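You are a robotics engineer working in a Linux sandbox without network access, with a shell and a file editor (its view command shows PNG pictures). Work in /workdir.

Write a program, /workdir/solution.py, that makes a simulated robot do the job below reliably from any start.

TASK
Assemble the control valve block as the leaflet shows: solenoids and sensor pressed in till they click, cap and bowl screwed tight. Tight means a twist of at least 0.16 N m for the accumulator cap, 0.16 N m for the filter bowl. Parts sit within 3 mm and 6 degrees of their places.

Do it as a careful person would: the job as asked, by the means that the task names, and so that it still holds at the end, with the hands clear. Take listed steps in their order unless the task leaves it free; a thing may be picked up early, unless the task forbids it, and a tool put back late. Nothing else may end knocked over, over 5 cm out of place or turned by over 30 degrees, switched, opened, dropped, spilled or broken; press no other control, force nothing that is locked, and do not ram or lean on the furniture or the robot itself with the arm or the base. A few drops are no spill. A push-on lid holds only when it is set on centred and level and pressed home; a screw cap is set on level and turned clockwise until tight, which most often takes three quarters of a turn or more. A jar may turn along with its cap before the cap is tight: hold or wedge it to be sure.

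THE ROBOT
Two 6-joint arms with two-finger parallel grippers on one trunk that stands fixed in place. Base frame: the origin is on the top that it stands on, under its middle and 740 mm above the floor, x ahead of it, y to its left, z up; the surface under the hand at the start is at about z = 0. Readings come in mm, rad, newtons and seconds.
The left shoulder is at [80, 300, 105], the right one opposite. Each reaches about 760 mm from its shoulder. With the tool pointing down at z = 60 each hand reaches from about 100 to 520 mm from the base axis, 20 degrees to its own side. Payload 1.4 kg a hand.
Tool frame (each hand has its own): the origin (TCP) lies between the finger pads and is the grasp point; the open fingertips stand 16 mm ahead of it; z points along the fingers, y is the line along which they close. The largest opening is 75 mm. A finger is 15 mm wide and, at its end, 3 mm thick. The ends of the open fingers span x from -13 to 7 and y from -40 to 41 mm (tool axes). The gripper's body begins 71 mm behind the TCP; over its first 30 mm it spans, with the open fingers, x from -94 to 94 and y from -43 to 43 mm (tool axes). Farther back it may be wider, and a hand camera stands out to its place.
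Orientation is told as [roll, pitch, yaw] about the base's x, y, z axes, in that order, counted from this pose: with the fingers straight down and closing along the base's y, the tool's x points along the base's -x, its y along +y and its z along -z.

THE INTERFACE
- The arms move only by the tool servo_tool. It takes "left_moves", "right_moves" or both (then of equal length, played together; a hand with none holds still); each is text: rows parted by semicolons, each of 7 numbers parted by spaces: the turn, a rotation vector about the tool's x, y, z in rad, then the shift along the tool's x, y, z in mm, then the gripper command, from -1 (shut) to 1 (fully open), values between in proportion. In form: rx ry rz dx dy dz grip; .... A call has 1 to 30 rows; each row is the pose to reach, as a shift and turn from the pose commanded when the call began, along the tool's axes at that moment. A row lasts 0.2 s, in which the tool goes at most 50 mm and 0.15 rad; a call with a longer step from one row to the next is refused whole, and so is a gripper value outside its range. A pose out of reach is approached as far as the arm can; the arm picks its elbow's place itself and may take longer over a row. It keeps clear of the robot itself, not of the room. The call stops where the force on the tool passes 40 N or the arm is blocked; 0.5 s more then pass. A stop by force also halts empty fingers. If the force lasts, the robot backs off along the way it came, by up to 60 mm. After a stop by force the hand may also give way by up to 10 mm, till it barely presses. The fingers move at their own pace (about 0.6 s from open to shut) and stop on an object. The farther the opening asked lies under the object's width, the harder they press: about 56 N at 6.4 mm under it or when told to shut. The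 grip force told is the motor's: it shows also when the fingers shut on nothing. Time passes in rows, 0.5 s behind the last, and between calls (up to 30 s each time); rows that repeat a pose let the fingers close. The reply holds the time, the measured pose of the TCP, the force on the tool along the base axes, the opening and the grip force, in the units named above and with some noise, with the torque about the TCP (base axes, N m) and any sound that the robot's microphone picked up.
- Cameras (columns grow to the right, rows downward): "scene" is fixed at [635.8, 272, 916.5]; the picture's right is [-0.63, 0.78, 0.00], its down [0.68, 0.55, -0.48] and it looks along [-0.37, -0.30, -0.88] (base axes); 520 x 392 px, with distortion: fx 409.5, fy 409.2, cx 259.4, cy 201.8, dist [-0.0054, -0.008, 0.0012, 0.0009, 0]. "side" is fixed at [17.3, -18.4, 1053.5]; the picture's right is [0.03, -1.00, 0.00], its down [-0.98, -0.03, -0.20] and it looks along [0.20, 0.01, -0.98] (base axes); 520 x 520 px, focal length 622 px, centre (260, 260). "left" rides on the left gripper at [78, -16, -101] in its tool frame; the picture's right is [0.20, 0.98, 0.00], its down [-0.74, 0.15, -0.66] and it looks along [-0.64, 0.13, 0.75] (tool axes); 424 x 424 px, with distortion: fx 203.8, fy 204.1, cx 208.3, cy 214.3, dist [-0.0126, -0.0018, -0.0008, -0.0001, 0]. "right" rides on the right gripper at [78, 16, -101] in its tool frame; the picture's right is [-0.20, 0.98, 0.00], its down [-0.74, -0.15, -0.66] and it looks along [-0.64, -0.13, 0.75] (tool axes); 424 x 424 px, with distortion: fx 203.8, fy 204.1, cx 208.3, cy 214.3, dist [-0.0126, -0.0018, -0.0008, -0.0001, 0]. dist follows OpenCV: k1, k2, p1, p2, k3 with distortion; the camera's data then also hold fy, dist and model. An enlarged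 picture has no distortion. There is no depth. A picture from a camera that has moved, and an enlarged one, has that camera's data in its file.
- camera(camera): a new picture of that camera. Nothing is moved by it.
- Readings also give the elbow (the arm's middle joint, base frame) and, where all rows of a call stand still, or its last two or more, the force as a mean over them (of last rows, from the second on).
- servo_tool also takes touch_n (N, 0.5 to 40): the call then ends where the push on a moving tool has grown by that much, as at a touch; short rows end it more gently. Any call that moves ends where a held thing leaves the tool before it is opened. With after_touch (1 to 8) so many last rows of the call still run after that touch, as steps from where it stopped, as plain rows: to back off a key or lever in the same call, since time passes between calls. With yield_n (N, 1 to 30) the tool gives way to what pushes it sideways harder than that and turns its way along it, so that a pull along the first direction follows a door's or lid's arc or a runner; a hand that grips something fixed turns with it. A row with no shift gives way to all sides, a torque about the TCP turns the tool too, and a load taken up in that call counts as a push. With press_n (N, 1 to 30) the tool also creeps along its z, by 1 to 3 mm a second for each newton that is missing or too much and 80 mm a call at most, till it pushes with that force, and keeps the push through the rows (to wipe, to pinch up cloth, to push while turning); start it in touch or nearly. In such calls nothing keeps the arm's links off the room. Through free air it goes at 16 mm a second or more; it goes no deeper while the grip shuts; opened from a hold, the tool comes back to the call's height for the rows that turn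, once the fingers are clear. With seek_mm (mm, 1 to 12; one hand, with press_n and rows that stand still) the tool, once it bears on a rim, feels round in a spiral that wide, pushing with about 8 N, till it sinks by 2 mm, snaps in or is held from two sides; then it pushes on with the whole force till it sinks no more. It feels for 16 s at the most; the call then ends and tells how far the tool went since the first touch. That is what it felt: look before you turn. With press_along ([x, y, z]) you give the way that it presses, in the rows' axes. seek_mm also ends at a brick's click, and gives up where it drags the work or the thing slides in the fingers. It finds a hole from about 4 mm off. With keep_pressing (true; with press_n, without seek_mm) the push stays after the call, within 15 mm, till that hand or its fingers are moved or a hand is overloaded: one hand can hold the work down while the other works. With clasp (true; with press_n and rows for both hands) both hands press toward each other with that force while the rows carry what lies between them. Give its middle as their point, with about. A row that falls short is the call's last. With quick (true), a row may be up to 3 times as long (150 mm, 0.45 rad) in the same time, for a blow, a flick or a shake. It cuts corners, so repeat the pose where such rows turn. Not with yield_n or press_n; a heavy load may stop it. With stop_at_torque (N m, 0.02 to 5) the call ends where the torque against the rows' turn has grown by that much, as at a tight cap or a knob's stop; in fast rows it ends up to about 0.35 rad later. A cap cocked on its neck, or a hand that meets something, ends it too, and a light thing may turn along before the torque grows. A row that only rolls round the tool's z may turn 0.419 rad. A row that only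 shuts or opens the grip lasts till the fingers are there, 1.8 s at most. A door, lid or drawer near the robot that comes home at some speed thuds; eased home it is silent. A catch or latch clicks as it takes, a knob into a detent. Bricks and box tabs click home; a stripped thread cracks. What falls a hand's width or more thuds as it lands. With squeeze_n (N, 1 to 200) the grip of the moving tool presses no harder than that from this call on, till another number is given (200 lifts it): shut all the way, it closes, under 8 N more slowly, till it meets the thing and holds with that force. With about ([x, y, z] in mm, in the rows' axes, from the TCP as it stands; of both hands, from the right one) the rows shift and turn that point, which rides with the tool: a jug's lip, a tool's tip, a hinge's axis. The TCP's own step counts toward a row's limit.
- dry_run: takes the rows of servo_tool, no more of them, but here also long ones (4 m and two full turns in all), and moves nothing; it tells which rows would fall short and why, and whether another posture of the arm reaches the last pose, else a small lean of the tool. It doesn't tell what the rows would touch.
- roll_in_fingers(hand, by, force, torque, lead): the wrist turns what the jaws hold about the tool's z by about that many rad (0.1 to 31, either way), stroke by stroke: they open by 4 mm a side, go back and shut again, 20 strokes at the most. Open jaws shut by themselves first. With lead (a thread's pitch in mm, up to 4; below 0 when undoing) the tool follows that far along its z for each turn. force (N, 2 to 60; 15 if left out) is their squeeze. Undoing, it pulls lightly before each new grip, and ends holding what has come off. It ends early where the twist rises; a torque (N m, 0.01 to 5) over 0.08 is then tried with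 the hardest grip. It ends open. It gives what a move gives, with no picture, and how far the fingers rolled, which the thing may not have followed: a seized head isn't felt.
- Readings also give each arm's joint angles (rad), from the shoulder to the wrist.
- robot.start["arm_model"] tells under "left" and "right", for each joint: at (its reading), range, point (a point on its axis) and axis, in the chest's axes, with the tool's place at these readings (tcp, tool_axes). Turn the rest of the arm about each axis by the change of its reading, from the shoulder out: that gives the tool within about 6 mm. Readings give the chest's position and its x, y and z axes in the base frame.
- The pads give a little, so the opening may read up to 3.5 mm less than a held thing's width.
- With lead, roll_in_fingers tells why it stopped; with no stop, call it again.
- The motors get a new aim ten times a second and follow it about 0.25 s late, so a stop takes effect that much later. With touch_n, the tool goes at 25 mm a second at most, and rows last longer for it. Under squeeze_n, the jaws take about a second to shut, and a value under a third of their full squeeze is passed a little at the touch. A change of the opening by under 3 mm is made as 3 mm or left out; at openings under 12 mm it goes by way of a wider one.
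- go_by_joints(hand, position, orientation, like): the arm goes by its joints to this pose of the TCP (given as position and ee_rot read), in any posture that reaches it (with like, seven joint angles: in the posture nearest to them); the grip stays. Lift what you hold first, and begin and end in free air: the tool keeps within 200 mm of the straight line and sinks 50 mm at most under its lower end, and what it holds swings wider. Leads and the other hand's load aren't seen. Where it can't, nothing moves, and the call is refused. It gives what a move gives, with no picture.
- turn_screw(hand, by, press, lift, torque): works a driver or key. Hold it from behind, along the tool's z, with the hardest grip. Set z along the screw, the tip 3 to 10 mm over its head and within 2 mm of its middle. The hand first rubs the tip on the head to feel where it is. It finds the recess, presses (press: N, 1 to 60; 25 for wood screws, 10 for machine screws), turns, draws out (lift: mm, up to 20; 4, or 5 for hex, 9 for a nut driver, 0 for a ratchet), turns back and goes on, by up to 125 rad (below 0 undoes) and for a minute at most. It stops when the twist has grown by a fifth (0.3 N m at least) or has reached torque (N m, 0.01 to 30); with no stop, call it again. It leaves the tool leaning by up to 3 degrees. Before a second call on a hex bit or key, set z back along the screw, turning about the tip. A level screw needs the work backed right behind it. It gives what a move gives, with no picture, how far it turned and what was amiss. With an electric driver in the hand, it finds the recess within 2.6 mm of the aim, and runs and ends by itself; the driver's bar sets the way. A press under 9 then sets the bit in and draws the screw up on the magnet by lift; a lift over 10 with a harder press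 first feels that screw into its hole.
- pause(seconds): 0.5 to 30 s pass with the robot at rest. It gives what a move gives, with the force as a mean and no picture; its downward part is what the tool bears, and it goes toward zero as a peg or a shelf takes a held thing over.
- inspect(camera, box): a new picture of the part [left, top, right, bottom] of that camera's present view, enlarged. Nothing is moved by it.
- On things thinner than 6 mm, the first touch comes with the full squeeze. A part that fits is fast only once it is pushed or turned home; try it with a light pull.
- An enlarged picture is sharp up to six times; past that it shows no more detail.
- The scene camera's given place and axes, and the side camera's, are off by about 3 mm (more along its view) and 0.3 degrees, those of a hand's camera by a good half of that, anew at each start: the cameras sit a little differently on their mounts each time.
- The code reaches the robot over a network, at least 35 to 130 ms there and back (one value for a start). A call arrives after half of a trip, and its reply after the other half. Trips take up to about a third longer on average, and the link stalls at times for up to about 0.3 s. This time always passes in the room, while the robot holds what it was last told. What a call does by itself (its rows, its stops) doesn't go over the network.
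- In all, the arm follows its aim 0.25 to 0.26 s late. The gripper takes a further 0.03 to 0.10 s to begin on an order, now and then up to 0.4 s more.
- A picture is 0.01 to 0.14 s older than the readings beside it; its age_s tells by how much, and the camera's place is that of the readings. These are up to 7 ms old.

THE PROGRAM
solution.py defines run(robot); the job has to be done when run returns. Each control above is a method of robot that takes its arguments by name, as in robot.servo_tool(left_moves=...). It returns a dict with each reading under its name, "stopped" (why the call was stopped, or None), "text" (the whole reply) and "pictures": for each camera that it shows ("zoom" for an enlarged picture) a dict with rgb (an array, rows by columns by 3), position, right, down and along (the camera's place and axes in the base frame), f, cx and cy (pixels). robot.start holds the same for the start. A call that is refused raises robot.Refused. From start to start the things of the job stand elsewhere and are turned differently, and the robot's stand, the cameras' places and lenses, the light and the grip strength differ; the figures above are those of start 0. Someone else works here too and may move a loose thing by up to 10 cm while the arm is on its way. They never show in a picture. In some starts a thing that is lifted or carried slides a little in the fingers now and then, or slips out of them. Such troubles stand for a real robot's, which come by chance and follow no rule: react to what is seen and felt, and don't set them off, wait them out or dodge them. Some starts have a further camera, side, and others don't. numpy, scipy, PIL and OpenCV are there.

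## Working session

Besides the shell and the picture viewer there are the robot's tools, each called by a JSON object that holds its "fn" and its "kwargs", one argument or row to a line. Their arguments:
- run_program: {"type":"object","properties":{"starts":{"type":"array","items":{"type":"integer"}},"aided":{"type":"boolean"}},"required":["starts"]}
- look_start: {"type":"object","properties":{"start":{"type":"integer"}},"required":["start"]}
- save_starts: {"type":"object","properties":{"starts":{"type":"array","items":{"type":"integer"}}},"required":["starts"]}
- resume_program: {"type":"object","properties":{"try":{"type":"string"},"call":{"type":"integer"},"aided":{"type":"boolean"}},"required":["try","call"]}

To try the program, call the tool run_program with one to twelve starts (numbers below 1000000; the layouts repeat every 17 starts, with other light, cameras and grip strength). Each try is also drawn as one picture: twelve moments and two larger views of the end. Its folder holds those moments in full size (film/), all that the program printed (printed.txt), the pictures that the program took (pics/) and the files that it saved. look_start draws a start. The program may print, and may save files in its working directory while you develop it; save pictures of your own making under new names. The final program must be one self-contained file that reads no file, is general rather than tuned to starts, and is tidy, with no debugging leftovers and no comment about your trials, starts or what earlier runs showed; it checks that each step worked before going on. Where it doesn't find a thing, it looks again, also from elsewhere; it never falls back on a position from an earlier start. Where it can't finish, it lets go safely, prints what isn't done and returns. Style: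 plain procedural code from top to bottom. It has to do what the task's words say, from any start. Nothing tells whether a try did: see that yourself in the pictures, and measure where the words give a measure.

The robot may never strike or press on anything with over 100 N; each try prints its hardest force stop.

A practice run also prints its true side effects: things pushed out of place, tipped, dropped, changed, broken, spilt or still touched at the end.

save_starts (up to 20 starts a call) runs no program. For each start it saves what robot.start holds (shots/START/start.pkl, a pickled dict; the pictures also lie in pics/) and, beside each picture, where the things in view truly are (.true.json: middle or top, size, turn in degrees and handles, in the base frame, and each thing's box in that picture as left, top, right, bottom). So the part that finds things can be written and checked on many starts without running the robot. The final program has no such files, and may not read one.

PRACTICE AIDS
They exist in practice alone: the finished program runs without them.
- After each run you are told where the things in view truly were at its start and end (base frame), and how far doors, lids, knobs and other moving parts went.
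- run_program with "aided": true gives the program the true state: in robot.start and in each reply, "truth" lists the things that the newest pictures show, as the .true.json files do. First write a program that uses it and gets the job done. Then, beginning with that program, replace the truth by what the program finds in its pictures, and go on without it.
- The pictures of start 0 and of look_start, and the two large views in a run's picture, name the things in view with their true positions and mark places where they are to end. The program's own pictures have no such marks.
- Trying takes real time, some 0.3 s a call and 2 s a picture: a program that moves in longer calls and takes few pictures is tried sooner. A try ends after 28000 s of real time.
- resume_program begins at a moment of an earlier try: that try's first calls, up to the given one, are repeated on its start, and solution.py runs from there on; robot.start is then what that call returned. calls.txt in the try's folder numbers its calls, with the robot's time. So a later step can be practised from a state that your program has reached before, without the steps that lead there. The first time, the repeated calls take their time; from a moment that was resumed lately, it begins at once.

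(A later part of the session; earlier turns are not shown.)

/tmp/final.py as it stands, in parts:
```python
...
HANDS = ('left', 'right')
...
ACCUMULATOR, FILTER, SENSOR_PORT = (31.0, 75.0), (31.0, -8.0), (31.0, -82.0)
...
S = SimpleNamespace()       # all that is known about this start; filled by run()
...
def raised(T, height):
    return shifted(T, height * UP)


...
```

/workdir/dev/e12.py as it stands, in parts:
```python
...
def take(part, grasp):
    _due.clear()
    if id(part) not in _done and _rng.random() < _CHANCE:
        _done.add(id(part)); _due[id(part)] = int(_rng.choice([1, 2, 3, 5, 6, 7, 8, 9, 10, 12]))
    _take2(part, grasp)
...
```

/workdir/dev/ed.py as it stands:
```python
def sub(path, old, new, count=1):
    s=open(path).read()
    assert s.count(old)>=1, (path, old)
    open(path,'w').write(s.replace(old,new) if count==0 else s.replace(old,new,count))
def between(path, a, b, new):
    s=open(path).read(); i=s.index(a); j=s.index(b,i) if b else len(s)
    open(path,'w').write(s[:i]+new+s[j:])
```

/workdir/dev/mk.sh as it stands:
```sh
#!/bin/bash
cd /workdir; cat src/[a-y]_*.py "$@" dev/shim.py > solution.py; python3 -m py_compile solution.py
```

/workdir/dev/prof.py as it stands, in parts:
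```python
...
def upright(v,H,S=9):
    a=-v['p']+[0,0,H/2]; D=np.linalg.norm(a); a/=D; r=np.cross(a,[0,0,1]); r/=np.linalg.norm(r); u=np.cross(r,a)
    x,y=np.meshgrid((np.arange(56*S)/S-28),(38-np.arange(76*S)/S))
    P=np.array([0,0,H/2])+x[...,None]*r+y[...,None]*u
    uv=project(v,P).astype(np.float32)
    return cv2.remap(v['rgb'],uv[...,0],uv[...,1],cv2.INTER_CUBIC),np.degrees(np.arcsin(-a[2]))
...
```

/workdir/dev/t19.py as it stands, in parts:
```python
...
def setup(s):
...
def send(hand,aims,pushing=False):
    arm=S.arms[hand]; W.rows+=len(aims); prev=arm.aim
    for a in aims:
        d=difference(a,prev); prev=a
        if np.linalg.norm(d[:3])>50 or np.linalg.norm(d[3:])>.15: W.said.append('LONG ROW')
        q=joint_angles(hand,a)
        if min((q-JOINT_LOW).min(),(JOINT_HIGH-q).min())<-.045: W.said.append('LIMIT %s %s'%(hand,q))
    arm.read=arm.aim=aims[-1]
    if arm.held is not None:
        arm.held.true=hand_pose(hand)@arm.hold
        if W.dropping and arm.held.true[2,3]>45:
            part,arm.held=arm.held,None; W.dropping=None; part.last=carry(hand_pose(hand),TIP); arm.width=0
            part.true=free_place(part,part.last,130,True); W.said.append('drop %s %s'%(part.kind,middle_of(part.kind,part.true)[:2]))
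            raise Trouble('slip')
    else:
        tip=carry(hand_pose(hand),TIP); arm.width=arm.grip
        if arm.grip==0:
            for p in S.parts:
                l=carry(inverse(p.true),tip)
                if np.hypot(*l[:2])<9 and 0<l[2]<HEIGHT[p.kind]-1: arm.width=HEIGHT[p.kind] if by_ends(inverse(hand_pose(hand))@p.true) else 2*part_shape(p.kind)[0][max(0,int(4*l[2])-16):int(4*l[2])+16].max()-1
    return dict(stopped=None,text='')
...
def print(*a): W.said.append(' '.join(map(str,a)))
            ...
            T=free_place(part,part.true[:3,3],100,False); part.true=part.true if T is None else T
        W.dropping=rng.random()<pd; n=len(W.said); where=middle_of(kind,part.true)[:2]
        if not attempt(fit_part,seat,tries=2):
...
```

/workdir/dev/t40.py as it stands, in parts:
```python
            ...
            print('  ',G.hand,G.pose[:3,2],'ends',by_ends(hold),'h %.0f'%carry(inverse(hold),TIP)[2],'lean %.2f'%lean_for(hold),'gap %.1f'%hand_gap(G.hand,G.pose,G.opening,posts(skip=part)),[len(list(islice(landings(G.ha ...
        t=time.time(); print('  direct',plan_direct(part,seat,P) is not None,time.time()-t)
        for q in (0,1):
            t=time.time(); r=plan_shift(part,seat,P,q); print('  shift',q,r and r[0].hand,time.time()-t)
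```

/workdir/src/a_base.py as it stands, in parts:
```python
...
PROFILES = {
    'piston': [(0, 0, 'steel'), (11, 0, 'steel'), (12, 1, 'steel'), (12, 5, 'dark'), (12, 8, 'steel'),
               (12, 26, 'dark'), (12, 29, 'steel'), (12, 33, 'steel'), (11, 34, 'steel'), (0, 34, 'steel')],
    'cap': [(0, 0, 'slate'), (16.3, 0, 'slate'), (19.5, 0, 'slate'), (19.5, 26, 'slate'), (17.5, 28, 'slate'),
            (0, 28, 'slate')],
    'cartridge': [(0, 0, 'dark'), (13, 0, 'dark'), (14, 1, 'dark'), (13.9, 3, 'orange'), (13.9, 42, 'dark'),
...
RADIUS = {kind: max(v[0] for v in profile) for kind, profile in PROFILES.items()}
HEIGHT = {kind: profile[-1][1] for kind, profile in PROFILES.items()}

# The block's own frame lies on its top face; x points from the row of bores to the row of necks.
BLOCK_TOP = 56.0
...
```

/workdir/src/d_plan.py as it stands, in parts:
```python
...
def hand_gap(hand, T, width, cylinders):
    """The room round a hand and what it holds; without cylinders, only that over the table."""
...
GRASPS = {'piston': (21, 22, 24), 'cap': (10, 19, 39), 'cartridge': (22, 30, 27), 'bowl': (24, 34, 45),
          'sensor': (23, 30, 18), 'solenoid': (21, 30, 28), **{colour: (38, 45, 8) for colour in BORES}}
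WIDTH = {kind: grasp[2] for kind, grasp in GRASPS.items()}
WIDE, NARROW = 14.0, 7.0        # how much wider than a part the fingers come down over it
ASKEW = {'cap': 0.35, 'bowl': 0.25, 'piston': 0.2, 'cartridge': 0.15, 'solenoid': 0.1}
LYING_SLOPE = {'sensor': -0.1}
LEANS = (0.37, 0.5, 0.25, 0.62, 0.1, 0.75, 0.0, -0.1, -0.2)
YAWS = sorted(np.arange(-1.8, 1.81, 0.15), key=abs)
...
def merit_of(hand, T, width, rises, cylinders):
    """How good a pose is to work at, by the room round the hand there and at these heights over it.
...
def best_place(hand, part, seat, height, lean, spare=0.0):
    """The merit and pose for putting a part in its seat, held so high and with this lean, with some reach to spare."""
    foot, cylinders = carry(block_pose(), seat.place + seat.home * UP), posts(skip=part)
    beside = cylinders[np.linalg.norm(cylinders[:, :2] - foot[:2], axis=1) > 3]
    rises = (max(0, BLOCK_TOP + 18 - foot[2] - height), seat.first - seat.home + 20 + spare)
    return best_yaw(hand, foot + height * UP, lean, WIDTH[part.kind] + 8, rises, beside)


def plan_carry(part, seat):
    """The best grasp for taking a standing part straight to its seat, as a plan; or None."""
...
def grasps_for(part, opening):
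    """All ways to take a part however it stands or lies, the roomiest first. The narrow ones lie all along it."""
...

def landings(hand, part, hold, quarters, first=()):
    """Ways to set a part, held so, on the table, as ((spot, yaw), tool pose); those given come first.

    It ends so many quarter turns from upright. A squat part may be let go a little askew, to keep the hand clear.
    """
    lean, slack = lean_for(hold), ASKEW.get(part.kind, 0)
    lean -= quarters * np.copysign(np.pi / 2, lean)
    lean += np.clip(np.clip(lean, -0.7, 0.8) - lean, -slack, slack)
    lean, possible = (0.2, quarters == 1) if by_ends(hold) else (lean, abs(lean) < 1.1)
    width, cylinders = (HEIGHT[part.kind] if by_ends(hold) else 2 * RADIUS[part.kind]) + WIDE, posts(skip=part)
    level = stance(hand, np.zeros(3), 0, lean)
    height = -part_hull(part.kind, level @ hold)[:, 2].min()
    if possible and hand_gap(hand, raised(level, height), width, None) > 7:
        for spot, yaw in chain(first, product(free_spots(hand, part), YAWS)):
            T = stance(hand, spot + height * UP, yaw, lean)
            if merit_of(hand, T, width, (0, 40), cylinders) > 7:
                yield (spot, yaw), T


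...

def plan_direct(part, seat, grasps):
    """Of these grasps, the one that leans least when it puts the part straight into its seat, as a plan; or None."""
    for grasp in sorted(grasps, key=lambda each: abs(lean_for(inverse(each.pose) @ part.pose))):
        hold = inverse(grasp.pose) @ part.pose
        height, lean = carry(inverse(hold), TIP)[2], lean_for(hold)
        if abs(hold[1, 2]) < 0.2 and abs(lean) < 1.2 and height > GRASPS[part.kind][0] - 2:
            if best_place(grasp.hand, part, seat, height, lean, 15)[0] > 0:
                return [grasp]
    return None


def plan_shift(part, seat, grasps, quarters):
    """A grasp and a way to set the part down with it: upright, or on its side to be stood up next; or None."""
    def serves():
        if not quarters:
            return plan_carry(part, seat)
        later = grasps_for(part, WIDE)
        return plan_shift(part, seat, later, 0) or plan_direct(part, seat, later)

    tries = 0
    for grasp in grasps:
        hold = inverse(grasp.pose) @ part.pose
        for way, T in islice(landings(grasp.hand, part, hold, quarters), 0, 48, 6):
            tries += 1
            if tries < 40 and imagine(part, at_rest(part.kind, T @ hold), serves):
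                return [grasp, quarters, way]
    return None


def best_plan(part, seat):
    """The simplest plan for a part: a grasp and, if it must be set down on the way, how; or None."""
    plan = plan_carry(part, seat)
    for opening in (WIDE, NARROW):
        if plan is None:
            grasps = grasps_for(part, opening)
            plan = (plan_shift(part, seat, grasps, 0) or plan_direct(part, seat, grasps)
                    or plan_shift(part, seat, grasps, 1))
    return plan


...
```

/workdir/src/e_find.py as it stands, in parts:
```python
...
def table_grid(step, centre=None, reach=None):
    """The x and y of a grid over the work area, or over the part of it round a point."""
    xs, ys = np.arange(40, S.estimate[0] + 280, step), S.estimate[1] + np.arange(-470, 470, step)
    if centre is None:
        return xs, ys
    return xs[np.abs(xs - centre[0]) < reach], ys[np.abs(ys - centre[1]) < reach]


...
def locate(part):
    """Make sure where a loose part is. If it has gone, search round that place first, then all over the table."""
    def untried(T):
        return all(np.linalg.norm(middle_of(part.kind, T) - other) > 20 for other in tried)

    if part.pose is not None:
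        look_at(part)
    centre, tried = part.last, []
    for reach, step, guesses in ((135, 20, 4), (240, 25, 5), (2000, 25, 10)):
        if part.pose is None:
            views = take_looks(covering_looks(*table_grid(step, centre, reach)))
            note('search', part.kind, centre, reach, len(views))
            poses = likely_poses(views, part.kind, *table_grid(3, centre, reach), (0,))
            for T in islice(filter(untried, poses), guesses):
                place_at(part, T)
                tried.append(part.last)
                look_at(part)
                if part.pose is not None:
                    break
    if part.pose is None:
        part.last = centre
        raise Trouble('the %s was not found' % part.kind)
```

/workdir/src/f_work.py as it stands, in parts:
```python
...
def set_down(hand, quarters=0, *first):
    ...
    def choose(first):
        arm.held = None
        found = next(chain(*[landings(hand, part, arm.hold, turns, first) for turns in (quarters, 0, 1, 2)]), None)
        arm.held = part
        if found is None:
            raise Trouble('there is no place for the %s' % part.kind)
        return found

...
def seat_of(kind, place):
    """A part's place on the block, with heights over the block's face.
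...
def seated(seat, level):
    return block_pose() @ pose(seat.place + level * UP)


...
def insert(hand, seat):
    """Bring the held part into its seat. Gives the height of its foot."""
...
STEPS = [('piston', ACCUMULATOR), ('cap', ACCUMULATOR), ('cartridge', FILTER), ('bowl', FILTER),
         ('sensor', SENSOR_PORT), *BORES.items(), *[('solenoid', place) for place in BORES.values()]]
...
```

```bash
cd /workdir; python3 - <<'EOF'
import sys; sys.path.insert(0,'dev')
from ed import *
sub('src/e_find.py',"*table_grid(3, centre, reach), (0,))","*table_grid(3, centre, reach), [LYING_SLOPE.get(part.kind, 0)])")
sub('src/d_plan.py',"LYING_SLOPE = {'sensor': -0.1}\n","")
sub('src/a_base.py',"HEIGHT = {kind: profile[-1][1] for kind, profile in PROFILES.items()}\n","HEIGHT = {kind: profile[-1][1] for kind, profile in PROFILES.items()}\nLYING_SLOPE = {'sensor': -0.1}              # the others lie level\n")
EOF
cd dev; (timeout 570 python3 t19.py 0 9 0.3 0.7 1 > /tmp/o1.txt 2>&1) & (timeout 570 python3 t19.py 9 17 0.3 0.7 1 > /tmp/o2.txt 2>&1); wait; cat /tmp/o1.txt /tmp/o2.txt
```

```text
0 left 1 rows 5657 24s drop piston [450.74  90.43] | piston shift 0 | drop cap [421.17  32.51] | cap shift 1 | cap shift 0 | drop cartridge [415.25  -7.44] | cartridge shift 1 | cartridge shift 0 | drop bowl [443.66 -14.3 ] | bowl shift 0 | Trouble: the fingers missed the sensor | FAILED sensor at [108. -24.  22.] | drop green [310.64 159.85] | green shift 1 | green shift 0 | drop red [273.58 102.38] | red shift 1 | red lean 1.17 | drop blue [ 193.85 -153.27] | blue shift 0 | drop yellow [178.99 -88.48] | yellow shift 1 | yellow lean 1.17 | drop solenoid [177.93  24.96] | solenoid shift 0 | drop solenoid [199.55 -54.23] | solenoid shift 0 | drop solenoid [164.47 -84.42] | solenoid shift 1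 | solenoid shift 0
1 left 1 rows 4303 16s drop piston [406.06  63.74] | piston shift 1 | piston shift 0 | drop bowl [478.16 -88.6 ] | bowl shift 1 | bowl shift 0 | Trouble: the fingers missed the sensor | FAILED sensor at [ 223.58 -205.64   22.  ] | drop solenoid [348.77 136.3 ] | solenoid shift 0 | drop solenoid [198.21 -78.88] | solenoid shift 1 | solenoid shift 0 | drop solenoid [171.76 -57.45] | solenoid shift 0 | drop solenoid [ 207.29 -122.58] | solenoid shift 0
2 left 1 rows 4119 13s drop piston [405.06 114.87] | piston shift 1 | piston shift 0 | Trouble: the fingers missed the sensor | FAILED sensor at [179.  41.  22.] | drop red [150.95  74.65] | red shift 1 | red lean 1.17 | drop yellow [ 190.74 -100.65] | yellow shift 1 | yellow shift 0 | drop solenoid [168.9   77.68] | solenoid shift 0 | drop solenoid [189.4   54.16] | solenoid shift 1 | solenoid shift 0 | drop solenoid [182.92 -91.78] | solenoid shift 0
3 left 1 rows 4987 21s drop piston [417.81 216.31] | piston shift 1 | piston shift 0 | drop cap [452.48 277.43] | cap shift 0 | drop cartridge [450.3   67.95] | cartridge lean 1.17 | drop bowl [461.12 178.96] | bowl shift 0 | Trouble: the fingers missed the sensor | FAILED sensor at [486.81 -60.32  22.  ] | drop green [153.25 290.  ] | green shift 1 | green shift 0 | drop red [176.49 197.32] | red shift 1 | red lean 1.17 | drop blue [184.29 219.88] | blue shift 1 | blue shift 0 | drop solenoid [170.2  123.77] | solenoid shift 1 | solenoid shift 0 | drop solenoid [186.11 112.47] | solenoid shift 1 | solenoid lean 1.17
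4 left 1 rows 4340 15s drop piston [392.88 116.9 ] | piston lean 1.17 | drop cartridge [467.95 -35.98] | cartridge shift 0 | Trouble: the fingers missed the sensor | FAILED sensor at [ 242. -353.   22.] | drop green [197.27  80.37] | green shift 0 | drop yellow [189.89 -64.97] | yellow shift 1 | yellow shift 0 | drop solenoid [ 193.9  -135.46] | solenoid lean -1.07 | drop solenoid [ 163.34 -137.38] | solenoid shift 0 | drop solenoid [ 278.39 -208.79] | solenoid shift 1 | solenoid shift 0
5 left 1 rows 5374 22s drop cap [355.08 210.  ] | cap shift 0 | drop cartridge [442.46  15.03] | cartridge shift 0 | drop bowl [414.99  43.22] | bowl shift 0 narrow | Trouble: the fingers missed the sensor | FAILED sensor at [399.   6.  22.] | drop green [200.66 194.93] | green shift 1 | green shift 0 | drop red [201.21 156.17] | red shift 1 | red lean 1.17 | drop blue [415.21   2.16] | blue shift 1 | blue shift 0 | drop solenoid [184.6   73.86] | solenoid shift 1 | solenoid shift 0 | drop solenoid [210.52  -0.22] | solenoid shift 1 | solenoid shift 0 | drop solenoid [160.86  68.99] | solenoid lean -0.97 | drop solenoid [ 270.14 -167.91] | solenoid shift 0
6 left 2 rows 5020 21s drop piston [280.08  89.45] | piston shift 1 | piston shift 0 | drop cartridge [ 143.21 -145.59] | cartridge shift 0 | drop bowl [ 400.54 -125.38] | bowl shift 1 | bowl shift 0 | Trouble: the fingers missed the sensor | FAILED sensor at [ 127. -250.   22.] | drop red [170.16  54.3 ] | red lean -0.97 | Trouble: the fingers missed the red | FAILED red at [170.16  54.3    5.  ] | drop blue [160.51 -98.24] | blue shift 1 narrow | blue shift 0 | drop solenoid [162.38  56.14] | solenoid shift 0 | drop solenoid [ 150.37 -194.13] | solenoid shift 1 | solenoid lean 1.17 | drop solenoid [ 157.67 -199.81] | solenoid shift 1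 | solenoid shift 0
7 left 1 rows 5551 22s drop piston [215.49 -31.53] | piston shift 0 | drop cap [424.52  11.04] | cap shift 1 | cap shift 0 | drop bowl [462.58 -37.73] | bowl shift 1 | bowl shift 0 | Trouble: the fingers missed the sensor | FAILED sensor at [ 460. -218.   22.] | drop green [369.76 136.69] | green shift 0 | drop blue [ 192.78 -102.5 ] | blue shift 0 | drop yellow [ 303.3 -244.3] | yellow shift 0 | drop solenoid [197.77  50.45] | solenoid shift 0 | drop solenoid [147.74  25.19] | solenoid shift 1 | solenoid shift 0 | drop solenoid [415.85 -65.34] | solenoid shift 1 | solenoid lean 1.17 | drop solenoid [ 310.8  -242.43] | solenoid shift 1 | solenoid shift 0
8 left 1 rows 6047 22s drop piston [408.29  -4.31] | piston shift 1 | piston shift 0 | drop cartridge [204.69 -46.79] | cartridge shift 0 | drop bowl [428.81 -31.48] | bowl shift 0 | Trouble: the fingers missed the sensor | FAILED sensor at [423.67 -33.66  22.  ] | drop green [169.99  47.2 ] | green shift 1 | green shift 0 | drop blue [ 169.15 -168.29] | blue shift 1 | blue shift 0 | drop yellow [ 190.79 -185.36] | yellow shift 1 | yellow shift 0 | drop solenoid [166.84   3.49] | solenoid shift 1 | solenoid shift 0 | drop solenoid [175.04 -17.2 ] | solenoid shift 0 | drop solenoid [414.15 -89.29] | solenoid lean 1.17 | drop solenoid [ 162.59 -161.89] | solenoid shift 1 | solenoid shift 0
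9 left 1 rows 4789 17s drop cap [420.47  92.1 ] | cap shift 1 | cap shift 0 | drop cartridge [429.4 -43.8] | cartridge shift 1 | cartridge shift 0 | drop bowl [417.67  53.68] | bowl shift 0 | Trouble: the fingers missed the sensor | FAILED sensor at [ 378. -319.   22.] | drop yellow [175.89  74.64] | yellow shift 1 | yellow shift 0 | drop solenoid [143.3  118.21] | solenoid shift 1 | solenoid shift 0 | drop solenoid [413.42  14.48] | solenoid shift 1 | solenoid shift 0 | drop solenoid [192.3  -90.51] | solenoid shift 0
10 left 1 rows 4354 17s drop piston [325.7   5. ] | piston shift 1 | piston shift 0 | drop cartridge [ 458.78 -180.91] | cartridge shift 0 | drop bowl [416.04 -75.47] | bowl shift 1 | bowl shift 0 | Trouble: the fingers missed the sensor | FAILED sensor at [ 232. -388.   22.] | drop blue [ 190.48 -145.58] | blue shift 1 | blue shift 0 | drop yellow [ 185.15 -267.92] | yellow shift 1 | yellow lean 1.17 | drop solenoid [189.29  14.08] | solenoid shift 0 | drop solenoid [ 269.75 -336.93] | solenoid lean 1.17
11 left 2 rows 5350 37s Trouble: the piston cannot be reached | FAILED piston at [ 49.86 418.19  17.  ] | drop cap [305.89 450.91] | cap shift 0 | drop bowl [440.07 198.28] | bowl shift 1 | bowl shift 0 | Trouble: the fingers missed the sensor | FAILED sensor at [218.7   63.93  22.  ] | drop green [171.54 298.59] | green shift 1 | green shift 0 | drop red [433.27 272.79] | red shift 1 | red shift 0 | drop blue [234.78  81.62] | blue shift 0 | drop yellow [331.67  60.71] | yellow shift 1 | yellow shift 0 | drop solenoid [334.32 413.42] | solenoid shift 1 | solenoid shift 0 | drop solenoid [188.97 176.17] | solenoid shift 1 | solenoid shift 0 | drop solenoid [183.21  55.35] | solenoid shift 0
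12 left 1 rows 4259 14s drop piston [470.22 -56.1 ] | piston shift 0 | drop cartridge [ 420.31 -120.41] | cartridge lean 1.17 | Trouble: the fingers missed the sensor | FAILED sensor at [ 317.51 -373.29   22.  ] | drop green [212.67  -2.38] | green shift 0 | drop blue [ 212.4  -255.74] | blue shift 0 | drop solenoid [199.77 -13.11] | solenoid shift 0 | drop solenoid [ 197.11 -234.91] | solenoid shift 0 | drop solenoid [ 208.36 -263.48] | solenoid shift 0
13 left 1 rows 4252 16s drop cap [425.33 116.59] | cap shift 0 | drop bowl [470.34 -96.37] | bowl shift 0 | Trouble: the fingers missed the sensor | FAILED sensor at [416. -64.  22.] | drop green [200.16  -7.13] | green shift 1 | green shift 0 | drop red [422.33 -43.37] | red shift 1 | red lean 1.17 | drop blue [192.08 -24.14] | blue shift 1 | blue lean 1.17 | drop solenoid [ 205.22 -153.58] | solenoid shift 0 | drop solenoid [ 316.38 -217.17] | solenoid shift 0
14 left 1 rows 4548 16s drop piston [410.81  -3.61] | piston shift 1 | piston shift 0 | drop cap [344.5  126.68] | cap shift 0 | drop cartridge [413.68  58.95] | cartridge shift 0 | Trouble: the fingers missed the sensor | FAILED sensor at [ 295.85 -267.46   22.  ] | drop red [147.48 -55.37] | red shift 0 | drop blue [ 177.48 -121.55] | blue shift 0 | drop yellow [ 198.52 -103.4 ] | yellow shift 0 | drop solenoid [324.73 139.46] | solenoid shift 0 | drop solenoid [ 218.51 -195.41] | solenoid lean 1.17
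15 left 1 rows 5358 43s drop piston [368.48 208.59] | piston shift 1 | piston shift 0 | drop cap [311.14 241.43] | cap shift 0 | drop cartridge [411.98   8.86] | cartridge lean 1.17 | drop bowl [431.75  76.46] | bowl shift 1 | bowl shift 0 | Trouble: the fingers missed the sensor | FAILED sensor at [233.   2.  22.] | drop red [416.3   16.06] | red shift 1 | red lean 1.17 | drop yellow [206.49  31.55] | yellow shift 1 | yellow shift 0 | drop solenoid [171.9   32.22] | solenoid shift 0 | drop solenoid [187.44 -19.07] | solenoid shift 1 | solenoid shift 0 | drop solenoid [ 172.68 -100.58] | solenoid shift 0
16 left 1 rows 4498 19s drop piston [449.06 245.66] | piston shift 0 | drop cap [427.1  227.95] | cap shift 0 | drop cartridge [432.87 147.56] | cartridge shift 1 | cartridge lean 1.17 | drop bowl [432.34 101.02] | bowl shift 1 | bowl shift 0 | Trouble: the fingers missed the sensor | FAILED sensor at [198.  14.  22.] | drop green [245.81 315.73] | green shift 1 narrow | green shift 0 | drop yellow [186.93  66.08] | yellow shift 1 | yellow lean 1.17 | drop solenoid [177.03 348.21] | solenoid shift 1 | solenoid shift 0 | drop solenoid [154.53 205.32] | solenoid shift 1 | solenoid shift 0
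```

```bash
cd /workdir/dev; python3 - <<'EOF'
from ed import *
sub('t19.py',"[max(0,int(4*l[2])-16):int(4*l[2])+16].max()-1","[max(0,int(4*l[2])-8):int(4*l[2])+8].max()-1")
EOF
cat > t47.py <<'EOF'
from t19 import *
import builtins
for s in range(17):
    setup(s)
    for kind,place in STEPS[:4]:
        p=[p for p in S.parts if p.kind==kind][0]; p.pose=seated(seat_of(kind,place),seat_of(kind,place).home); p.fitted=True
    seat=seat_of('sensor',SENSOR_PORT); part=[p for p in S.parts if p.kind=='sensor'][0]
    builtins.print(s,S.estimate[:2],[(l,np.round([best_place(h,part,seat,30,l,15)[0] for h in HANDS]).tolist()) for l in (-.7,-.8,-.9,-1.0,-1.1,.9,1.0,1.12)])
EOF
python3 t47.py | sed 's/-inf/ - /g; s/\.0\([],]\)/\1/g'
```

```text
0 [309. -50.] [(-0.7, [ - , 8]), (-0.8, [ - , 8]), (-0.9, [ - , 3]), (-1, [ - ,  - ]), (-1.1, [ - ,  - ]), (0.9, [10, 13]), (1, [10, 12]), (1.12, [10, 12])]
1 [309. -50.] [(-0.7, [ - , 8]), (-0.8, [ - , 8]), (-0.9, [ - , 3]), (-1, [ - , -4]), (-1.1, [ - , -19]), (0.9, [10, 13]), (1, [10, 12]), (1.12, [10, 12])]
2 [309.  50.] [(-0.7, [6, 8]), (-0.8, [-15, 2]), (-0.9, [ - , -4]), (-1, [ - , -7]), (-1.1, [ - , -21]), (0.9, [11, 13]), (1, [11, 12]), (1.12, [11, 12])]
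3 [309. 150.] [(-0.7, [8, 8]), (-0.8, [0, 7]), (-0.9, [ - , 3]), (-1, [ - , -4]), (-1.1, [ - ,  - ]), (0.9, [11, 12]), (1, [11, 11]), (1.12, [11, 11])]
4 [309. -50.] [(-0.7, [ - , 8]), (-0.8, [ - , 8]), (-0.9, [ - , 3]), (-1, [ - , -4]), (-1.1, [ - ,  - ]), (0.9, [10, 12]), (1, [10, 12]), (1.12, [10, 11])]
5 [309.  50.] [(-0.7, [6, 8]), (-0.8, [-15, 6]), (-0.9, [ - , 3]), (-1, [ - , -4]), (-1.1, [ - , -19]), (0.9, [11, 13]), (1, [11, 12]), (1.12, [11, 12])]
6 [ 259. -100.] [(-0.7, [ - , 8]), (-0.8, [ - , 8]), (-0.9, [ - , 3]), (-1, [ - , -4]), (-1.1, [ - ,  - ]), (0.9, [10, 13]), (1, [10, 12]), (1.12, [10, 12])]
7 [309. -50.] [(-0.7, [ - , 8]), (-0.8, [ - , 8]), (-0.9, [ - , 3]), (-1, [ - , -4]), (-1.1, [ - , -19]), (0.9, [10, 13]), (1, [10, 12]), (1.12, [10, 12])]
8 [309. -50.] [(-0.7, [ - , 8]), (-0.8, [ - , 8]), (-0.9, [ - , 3]), (-1, [ - , -4]), (-1.1, [ - , -19]), (0.9, [10, 13]), (1, [10, 12]), (1.12, [10, 12])]
9 [309.  50.] [(-0.7, [6, 8]), (-0.8, [-15, 6]), (-0.9, [ - , 3]), (-1, [ - , -4]), (-1.1, [ - , -19]), (0.9, [10, 13]), (1, [10, 12]), (1.12, [10, 12])]
10 [ 309. -150.] [(-0.7, [ - , 7]), (-0.8, [ - , -4]), (-0.9, [ - ,  - ]), (-1, [ - ,  - ]), (-1.1, [ - ,  - ]), (0.9, [6, 13]), (1, [7, 12]), (1.12, [7, 12])]
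11 [309. 250.] [(-0.7, [8,  - ]), (-0.8, [3,  - ]), (-0.9, [-8,  - ]), (-1, [ - ,  - ]), (-1.1, [ - ,  - ]), (0.9, [11, 12]), (1, [11, 12]), (1.12, [10, 12])]
12 [ 309. -150.] [(-0.7, [ - , 8]), (-0.8, [ - , 8]), (-0.9, [ - , 4]), (-1, [ - , 3]), (-1.1, [ - , -0]), (0.9, [6, 13]), (1, [10, 12]), (1.12, [10, 12])]
13 [309. -50.] [(-0.7, [ - , 8]), (-0.8, [ - , 8]), (-0.9, [ - , 3]), (-1, [ - , -4]), (-1.1, [ - , -19]), (0.9, [10, 13]), (1, [10, 12]), (1.12, [10, 12])]
14 [309. -50.] [(-0.7, [ - , 8]), (-0.8, [ - , 8]), (-0.9, [ - , 3]), (-1, [ - ,  - ]), (-1.1, [ - ,  - ]), (0.9, [10, 13]), (1, [10, 12]), (1.12, [10, 11])]
15 [309.  50.] [(-0.7, [6, 8]), (-0.8, [-15, 6]), (-0.9, [ - , 3]), (-1, [ - , -4]), (-1.1, [ - ,  - ]), (0.9, [11, 13]), (1, [11, 12]), (1.12, [11, 12])]
16 [309. 150.] [(-0.7, [8, 8]), (-0.8, [0, 7]), (-0.9, [ - , 3]), (-1, [ - , -4]), (-1.1, [ - ,  - ]), (0.9, [11, 13]), (1, [11, 12]), (1.12, [11, 12])]
```

```bash
cd /workdir; cat > /tmp/edit7.py <<'EOF'
from ed import *
p='src/d_plan.py'
between(p,'def plan_direct','def plan_shift','')
sub(p,"""        if not quarters:
            return plan_carry(part, seat)
        later = grasps_for(part, WIDE)
        return plan_shift(part, seat, later, 0) or plan_direct(part, seat, later)
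""","""        return plan_shift(part, seat, grasps_for(part, WIDE), 0) if quarters else plan_carry(part, seat)
""")
sub(p,"""            plan = (plan_shift(part, seat, grasps, 0) or plan_direct(part, seat, grasps)
                    or plan_shift(part, seat, grasps, 1))
""","""            plan = plan_shift(part, seat, grasps, 0) or plan_shift(part, seat, grasps, 1)
""")
sub(p,"'sensor': (23, 30, 18)","'sensor': (23, 33, 18)")
sub(p,"'solenoid': 0.1}","'solenoid': 0.1, 'sensor': 0.06}")
sub('dev/t40.py',"        t=time.time(); print('  direct',plan_direct(part,seat,P) is not None,time.time()-t)\n","")
sub('dev/t19.py',"W.dropping=rng.random()<pd;","W.dropping=rng.random()<pd and kind in os.environ.get('ONLY',kind);")
EOF
PYTHONPATH=dev python3 /tmp/edit7.py; cd dev; (ONLY=sensor timeout 570 python3 t19.py 0 9 0.0 1 1 > /tmp/o1.txt 2>&1) & (ONLY=sensor timeout 570 python3 t19.py 9 17 0.0 1 1 > /tmp/o2.txt 2>&1); wait; cat /tmp/o1.txt /tmp/o2.txt
```

```text
0 left 0 rows 2454 7s drop sensor [ 365.06 -219.92] | sensor shift 1 | sensor shift 0
1 left 0 rows 2381 6s drop sensor [427.75 -71.26] | sensor shift 0
2 left 0 rows 2374 5s drop sensor [417.12   4.01] | sensor shift 1 | sensor shift 0
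3 left 0 rows 2511 7s drop sensor [475.17  33.97] | sensor shift 1 | sensor shift 0
4 left 0 rows 2373 6s drop sensor [ 403.25 -210.39] | sensor shift 0
5 left 0 rows 2443 9s drop sensor [404.51   9.53] | sensor shift 1 narrow | sensor shift 0
6 left 0 rows 2635 11s drop sensor [ 344.18 -282.81] | sensor shift 1 | sensor shift 0
7 left 0 rows 2363 6s drop sensor [ 470.82 -182.33] | sensor shift 1 | sensor shift 0
8 left 0 rows 2516 7s drop sensor [413.48 -30.58] | sensor shift 1 | sensor shift 0
9 left 0 rows 2275 5s drop sensor [464.65 -48.67] | sensor shift 0
10 left 0 rows 2588 7s drop sensor [ 412.04 -149.5 ] | sensor shift 1 | sensor shift 0
11 left 0 rows 2302 6s drop sensor [275.73  88.85] | sensor shift 1 | sensor shift 0
12 left 0 rows 2448 7s drop sensor [ 394.57 -316.4 ] | sensor shift 1 | sensor shift 0
13 left 0 rows 2416 7s drop sensor [ 256.45 -209.98] | sensor shift 1 | sensor shift 0
14 left 0 rows 2401 7s drop sensor [ 414.59 -157.34] | sensor shift 1 | sensor shift 0
15 left 0 rows 2286 6s drop sensor [ 227.15 -116.47] | sensor shift 0
16 left 0 rows 2383 7s drop sensor [312.79  -7.4 ] | sensor shift 1 narrow | sensor shift 0
```

```bash
cd /workdir; cat > /tmp/edit8.py <<'EOF'
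from ed import *
p='src/d_plan.py'
sub(p,"def landings(hand, part, hold, quarters, first=()):","def landings(hand, part, hold, quarters, least=7.0, first=()):")
sub(p,'''    It ends so many quarter turns from upright. A squat part may be let go a little askew, to keep the hand clear.
''','''    It ends so many quarter turns from upright. It may be let go a little askew, to keep the hand at least so far
    over the table.
''')
sub(p,"""    if possible and hand_gap(hand, raised(level, height), width, None) > 7:
""","""    room = hand_gap(hand, raised(level, height), width, None)
    if possible and room > least:
""")
sub(p,"merit_of(hand, T, width, (0, 40), cylinders) > 7:\n                yield","merit_of(hand, T, width, (max(0, 8 - room), 40), cylinders) > 7:\n                yield")
sub('src/f_work.py',"landings(hand, part, arm.hold, turns, first)","landings(hand, part, arm.hold, turns, 2.5, first)")
EOF
PYTHONPATH=dev python3 /tmp/edit8.py; python3 dev/final.py /tmp/final.py; cd dev; (timeout 570 python3 t19.py 0 9 0.4 0.7 2 > /tmp/o1.txt 2>&1) & (timeout 570 python3 t19.py 9 17 0.4 0.7 2 > /tmp/o2.txt 2>&1); wait; cat /tmp/o1.txt /tmp/o2.txt | tr '|' '\n' | grep -i "left\|trouble\|FAILED\|LIMIT\|LONG" | cut -c1-100
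```

```text
unused top: ['run']
unused local search_rings {'merit'}
unused local sight_block {'eye', 'T'}
undefined attempt {'tries'}
unused attrs {None} 2002 lines
0 left 0 rows 5961 24s drop piston [458.18  44.09] 
1 left 0 rows 6004 26s drop piston [442.69  67.51] 
2 left 0 rows 6026 23s drop piston [408.48 127.16] 
3 left 1 rows 5332 31s drop piston [417.19 256.87] 
 Trouble: the cartridge cannot be reached 
 FAILED cartridge at [124.48 227.52  22.5 ] 
4 left 0 rows 4838 21s drop cap [421.59  11.32] 
5 left 0 rows 5286 20s drop piston [407.38  48.04] 
6 left 0 rows 6833 42s drop piston [423.27 -68.52] 
7 left 0 rows 5389 25s drop piston [436.63  13.2 ] 
8 left 0 rows 4045 14s drop piston [431.45 121.35] 
9 left 0 rows 5836 24s drop piston [338.58 207.05] 
10 left 0 rows 6046 25s drop piston [452.53 -16.01] 
11 left 0 rows 4436 17s drop piston [460.05 287.29] 
12 left 0 rows 5846 24s drop piston [341.34  15.39] 
13 left 0 rows 5534 24s drop cap [326.09 107.27] 
14 left 0 rows 4654 18s drop cartridge [422.44 -83.17] 
15 left 0 rows 5208 19s drop piston [349.01 235.08] 
16 left 0 rows 5919 27s drop cartridge [448.85 132.15] 
```

```bash
cd /workdir; sed -i 's/_rng.random() < _CHANCE:/_rng.random() < {"sensor": 1, "bowl": .8, "solenoid": .35}.get(part.kind, _CHANCE):/' dev/e12.py; cp -r src dev/bak36; sh dev/mk.sh dev/e12.py
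```

```text
(no output)
```

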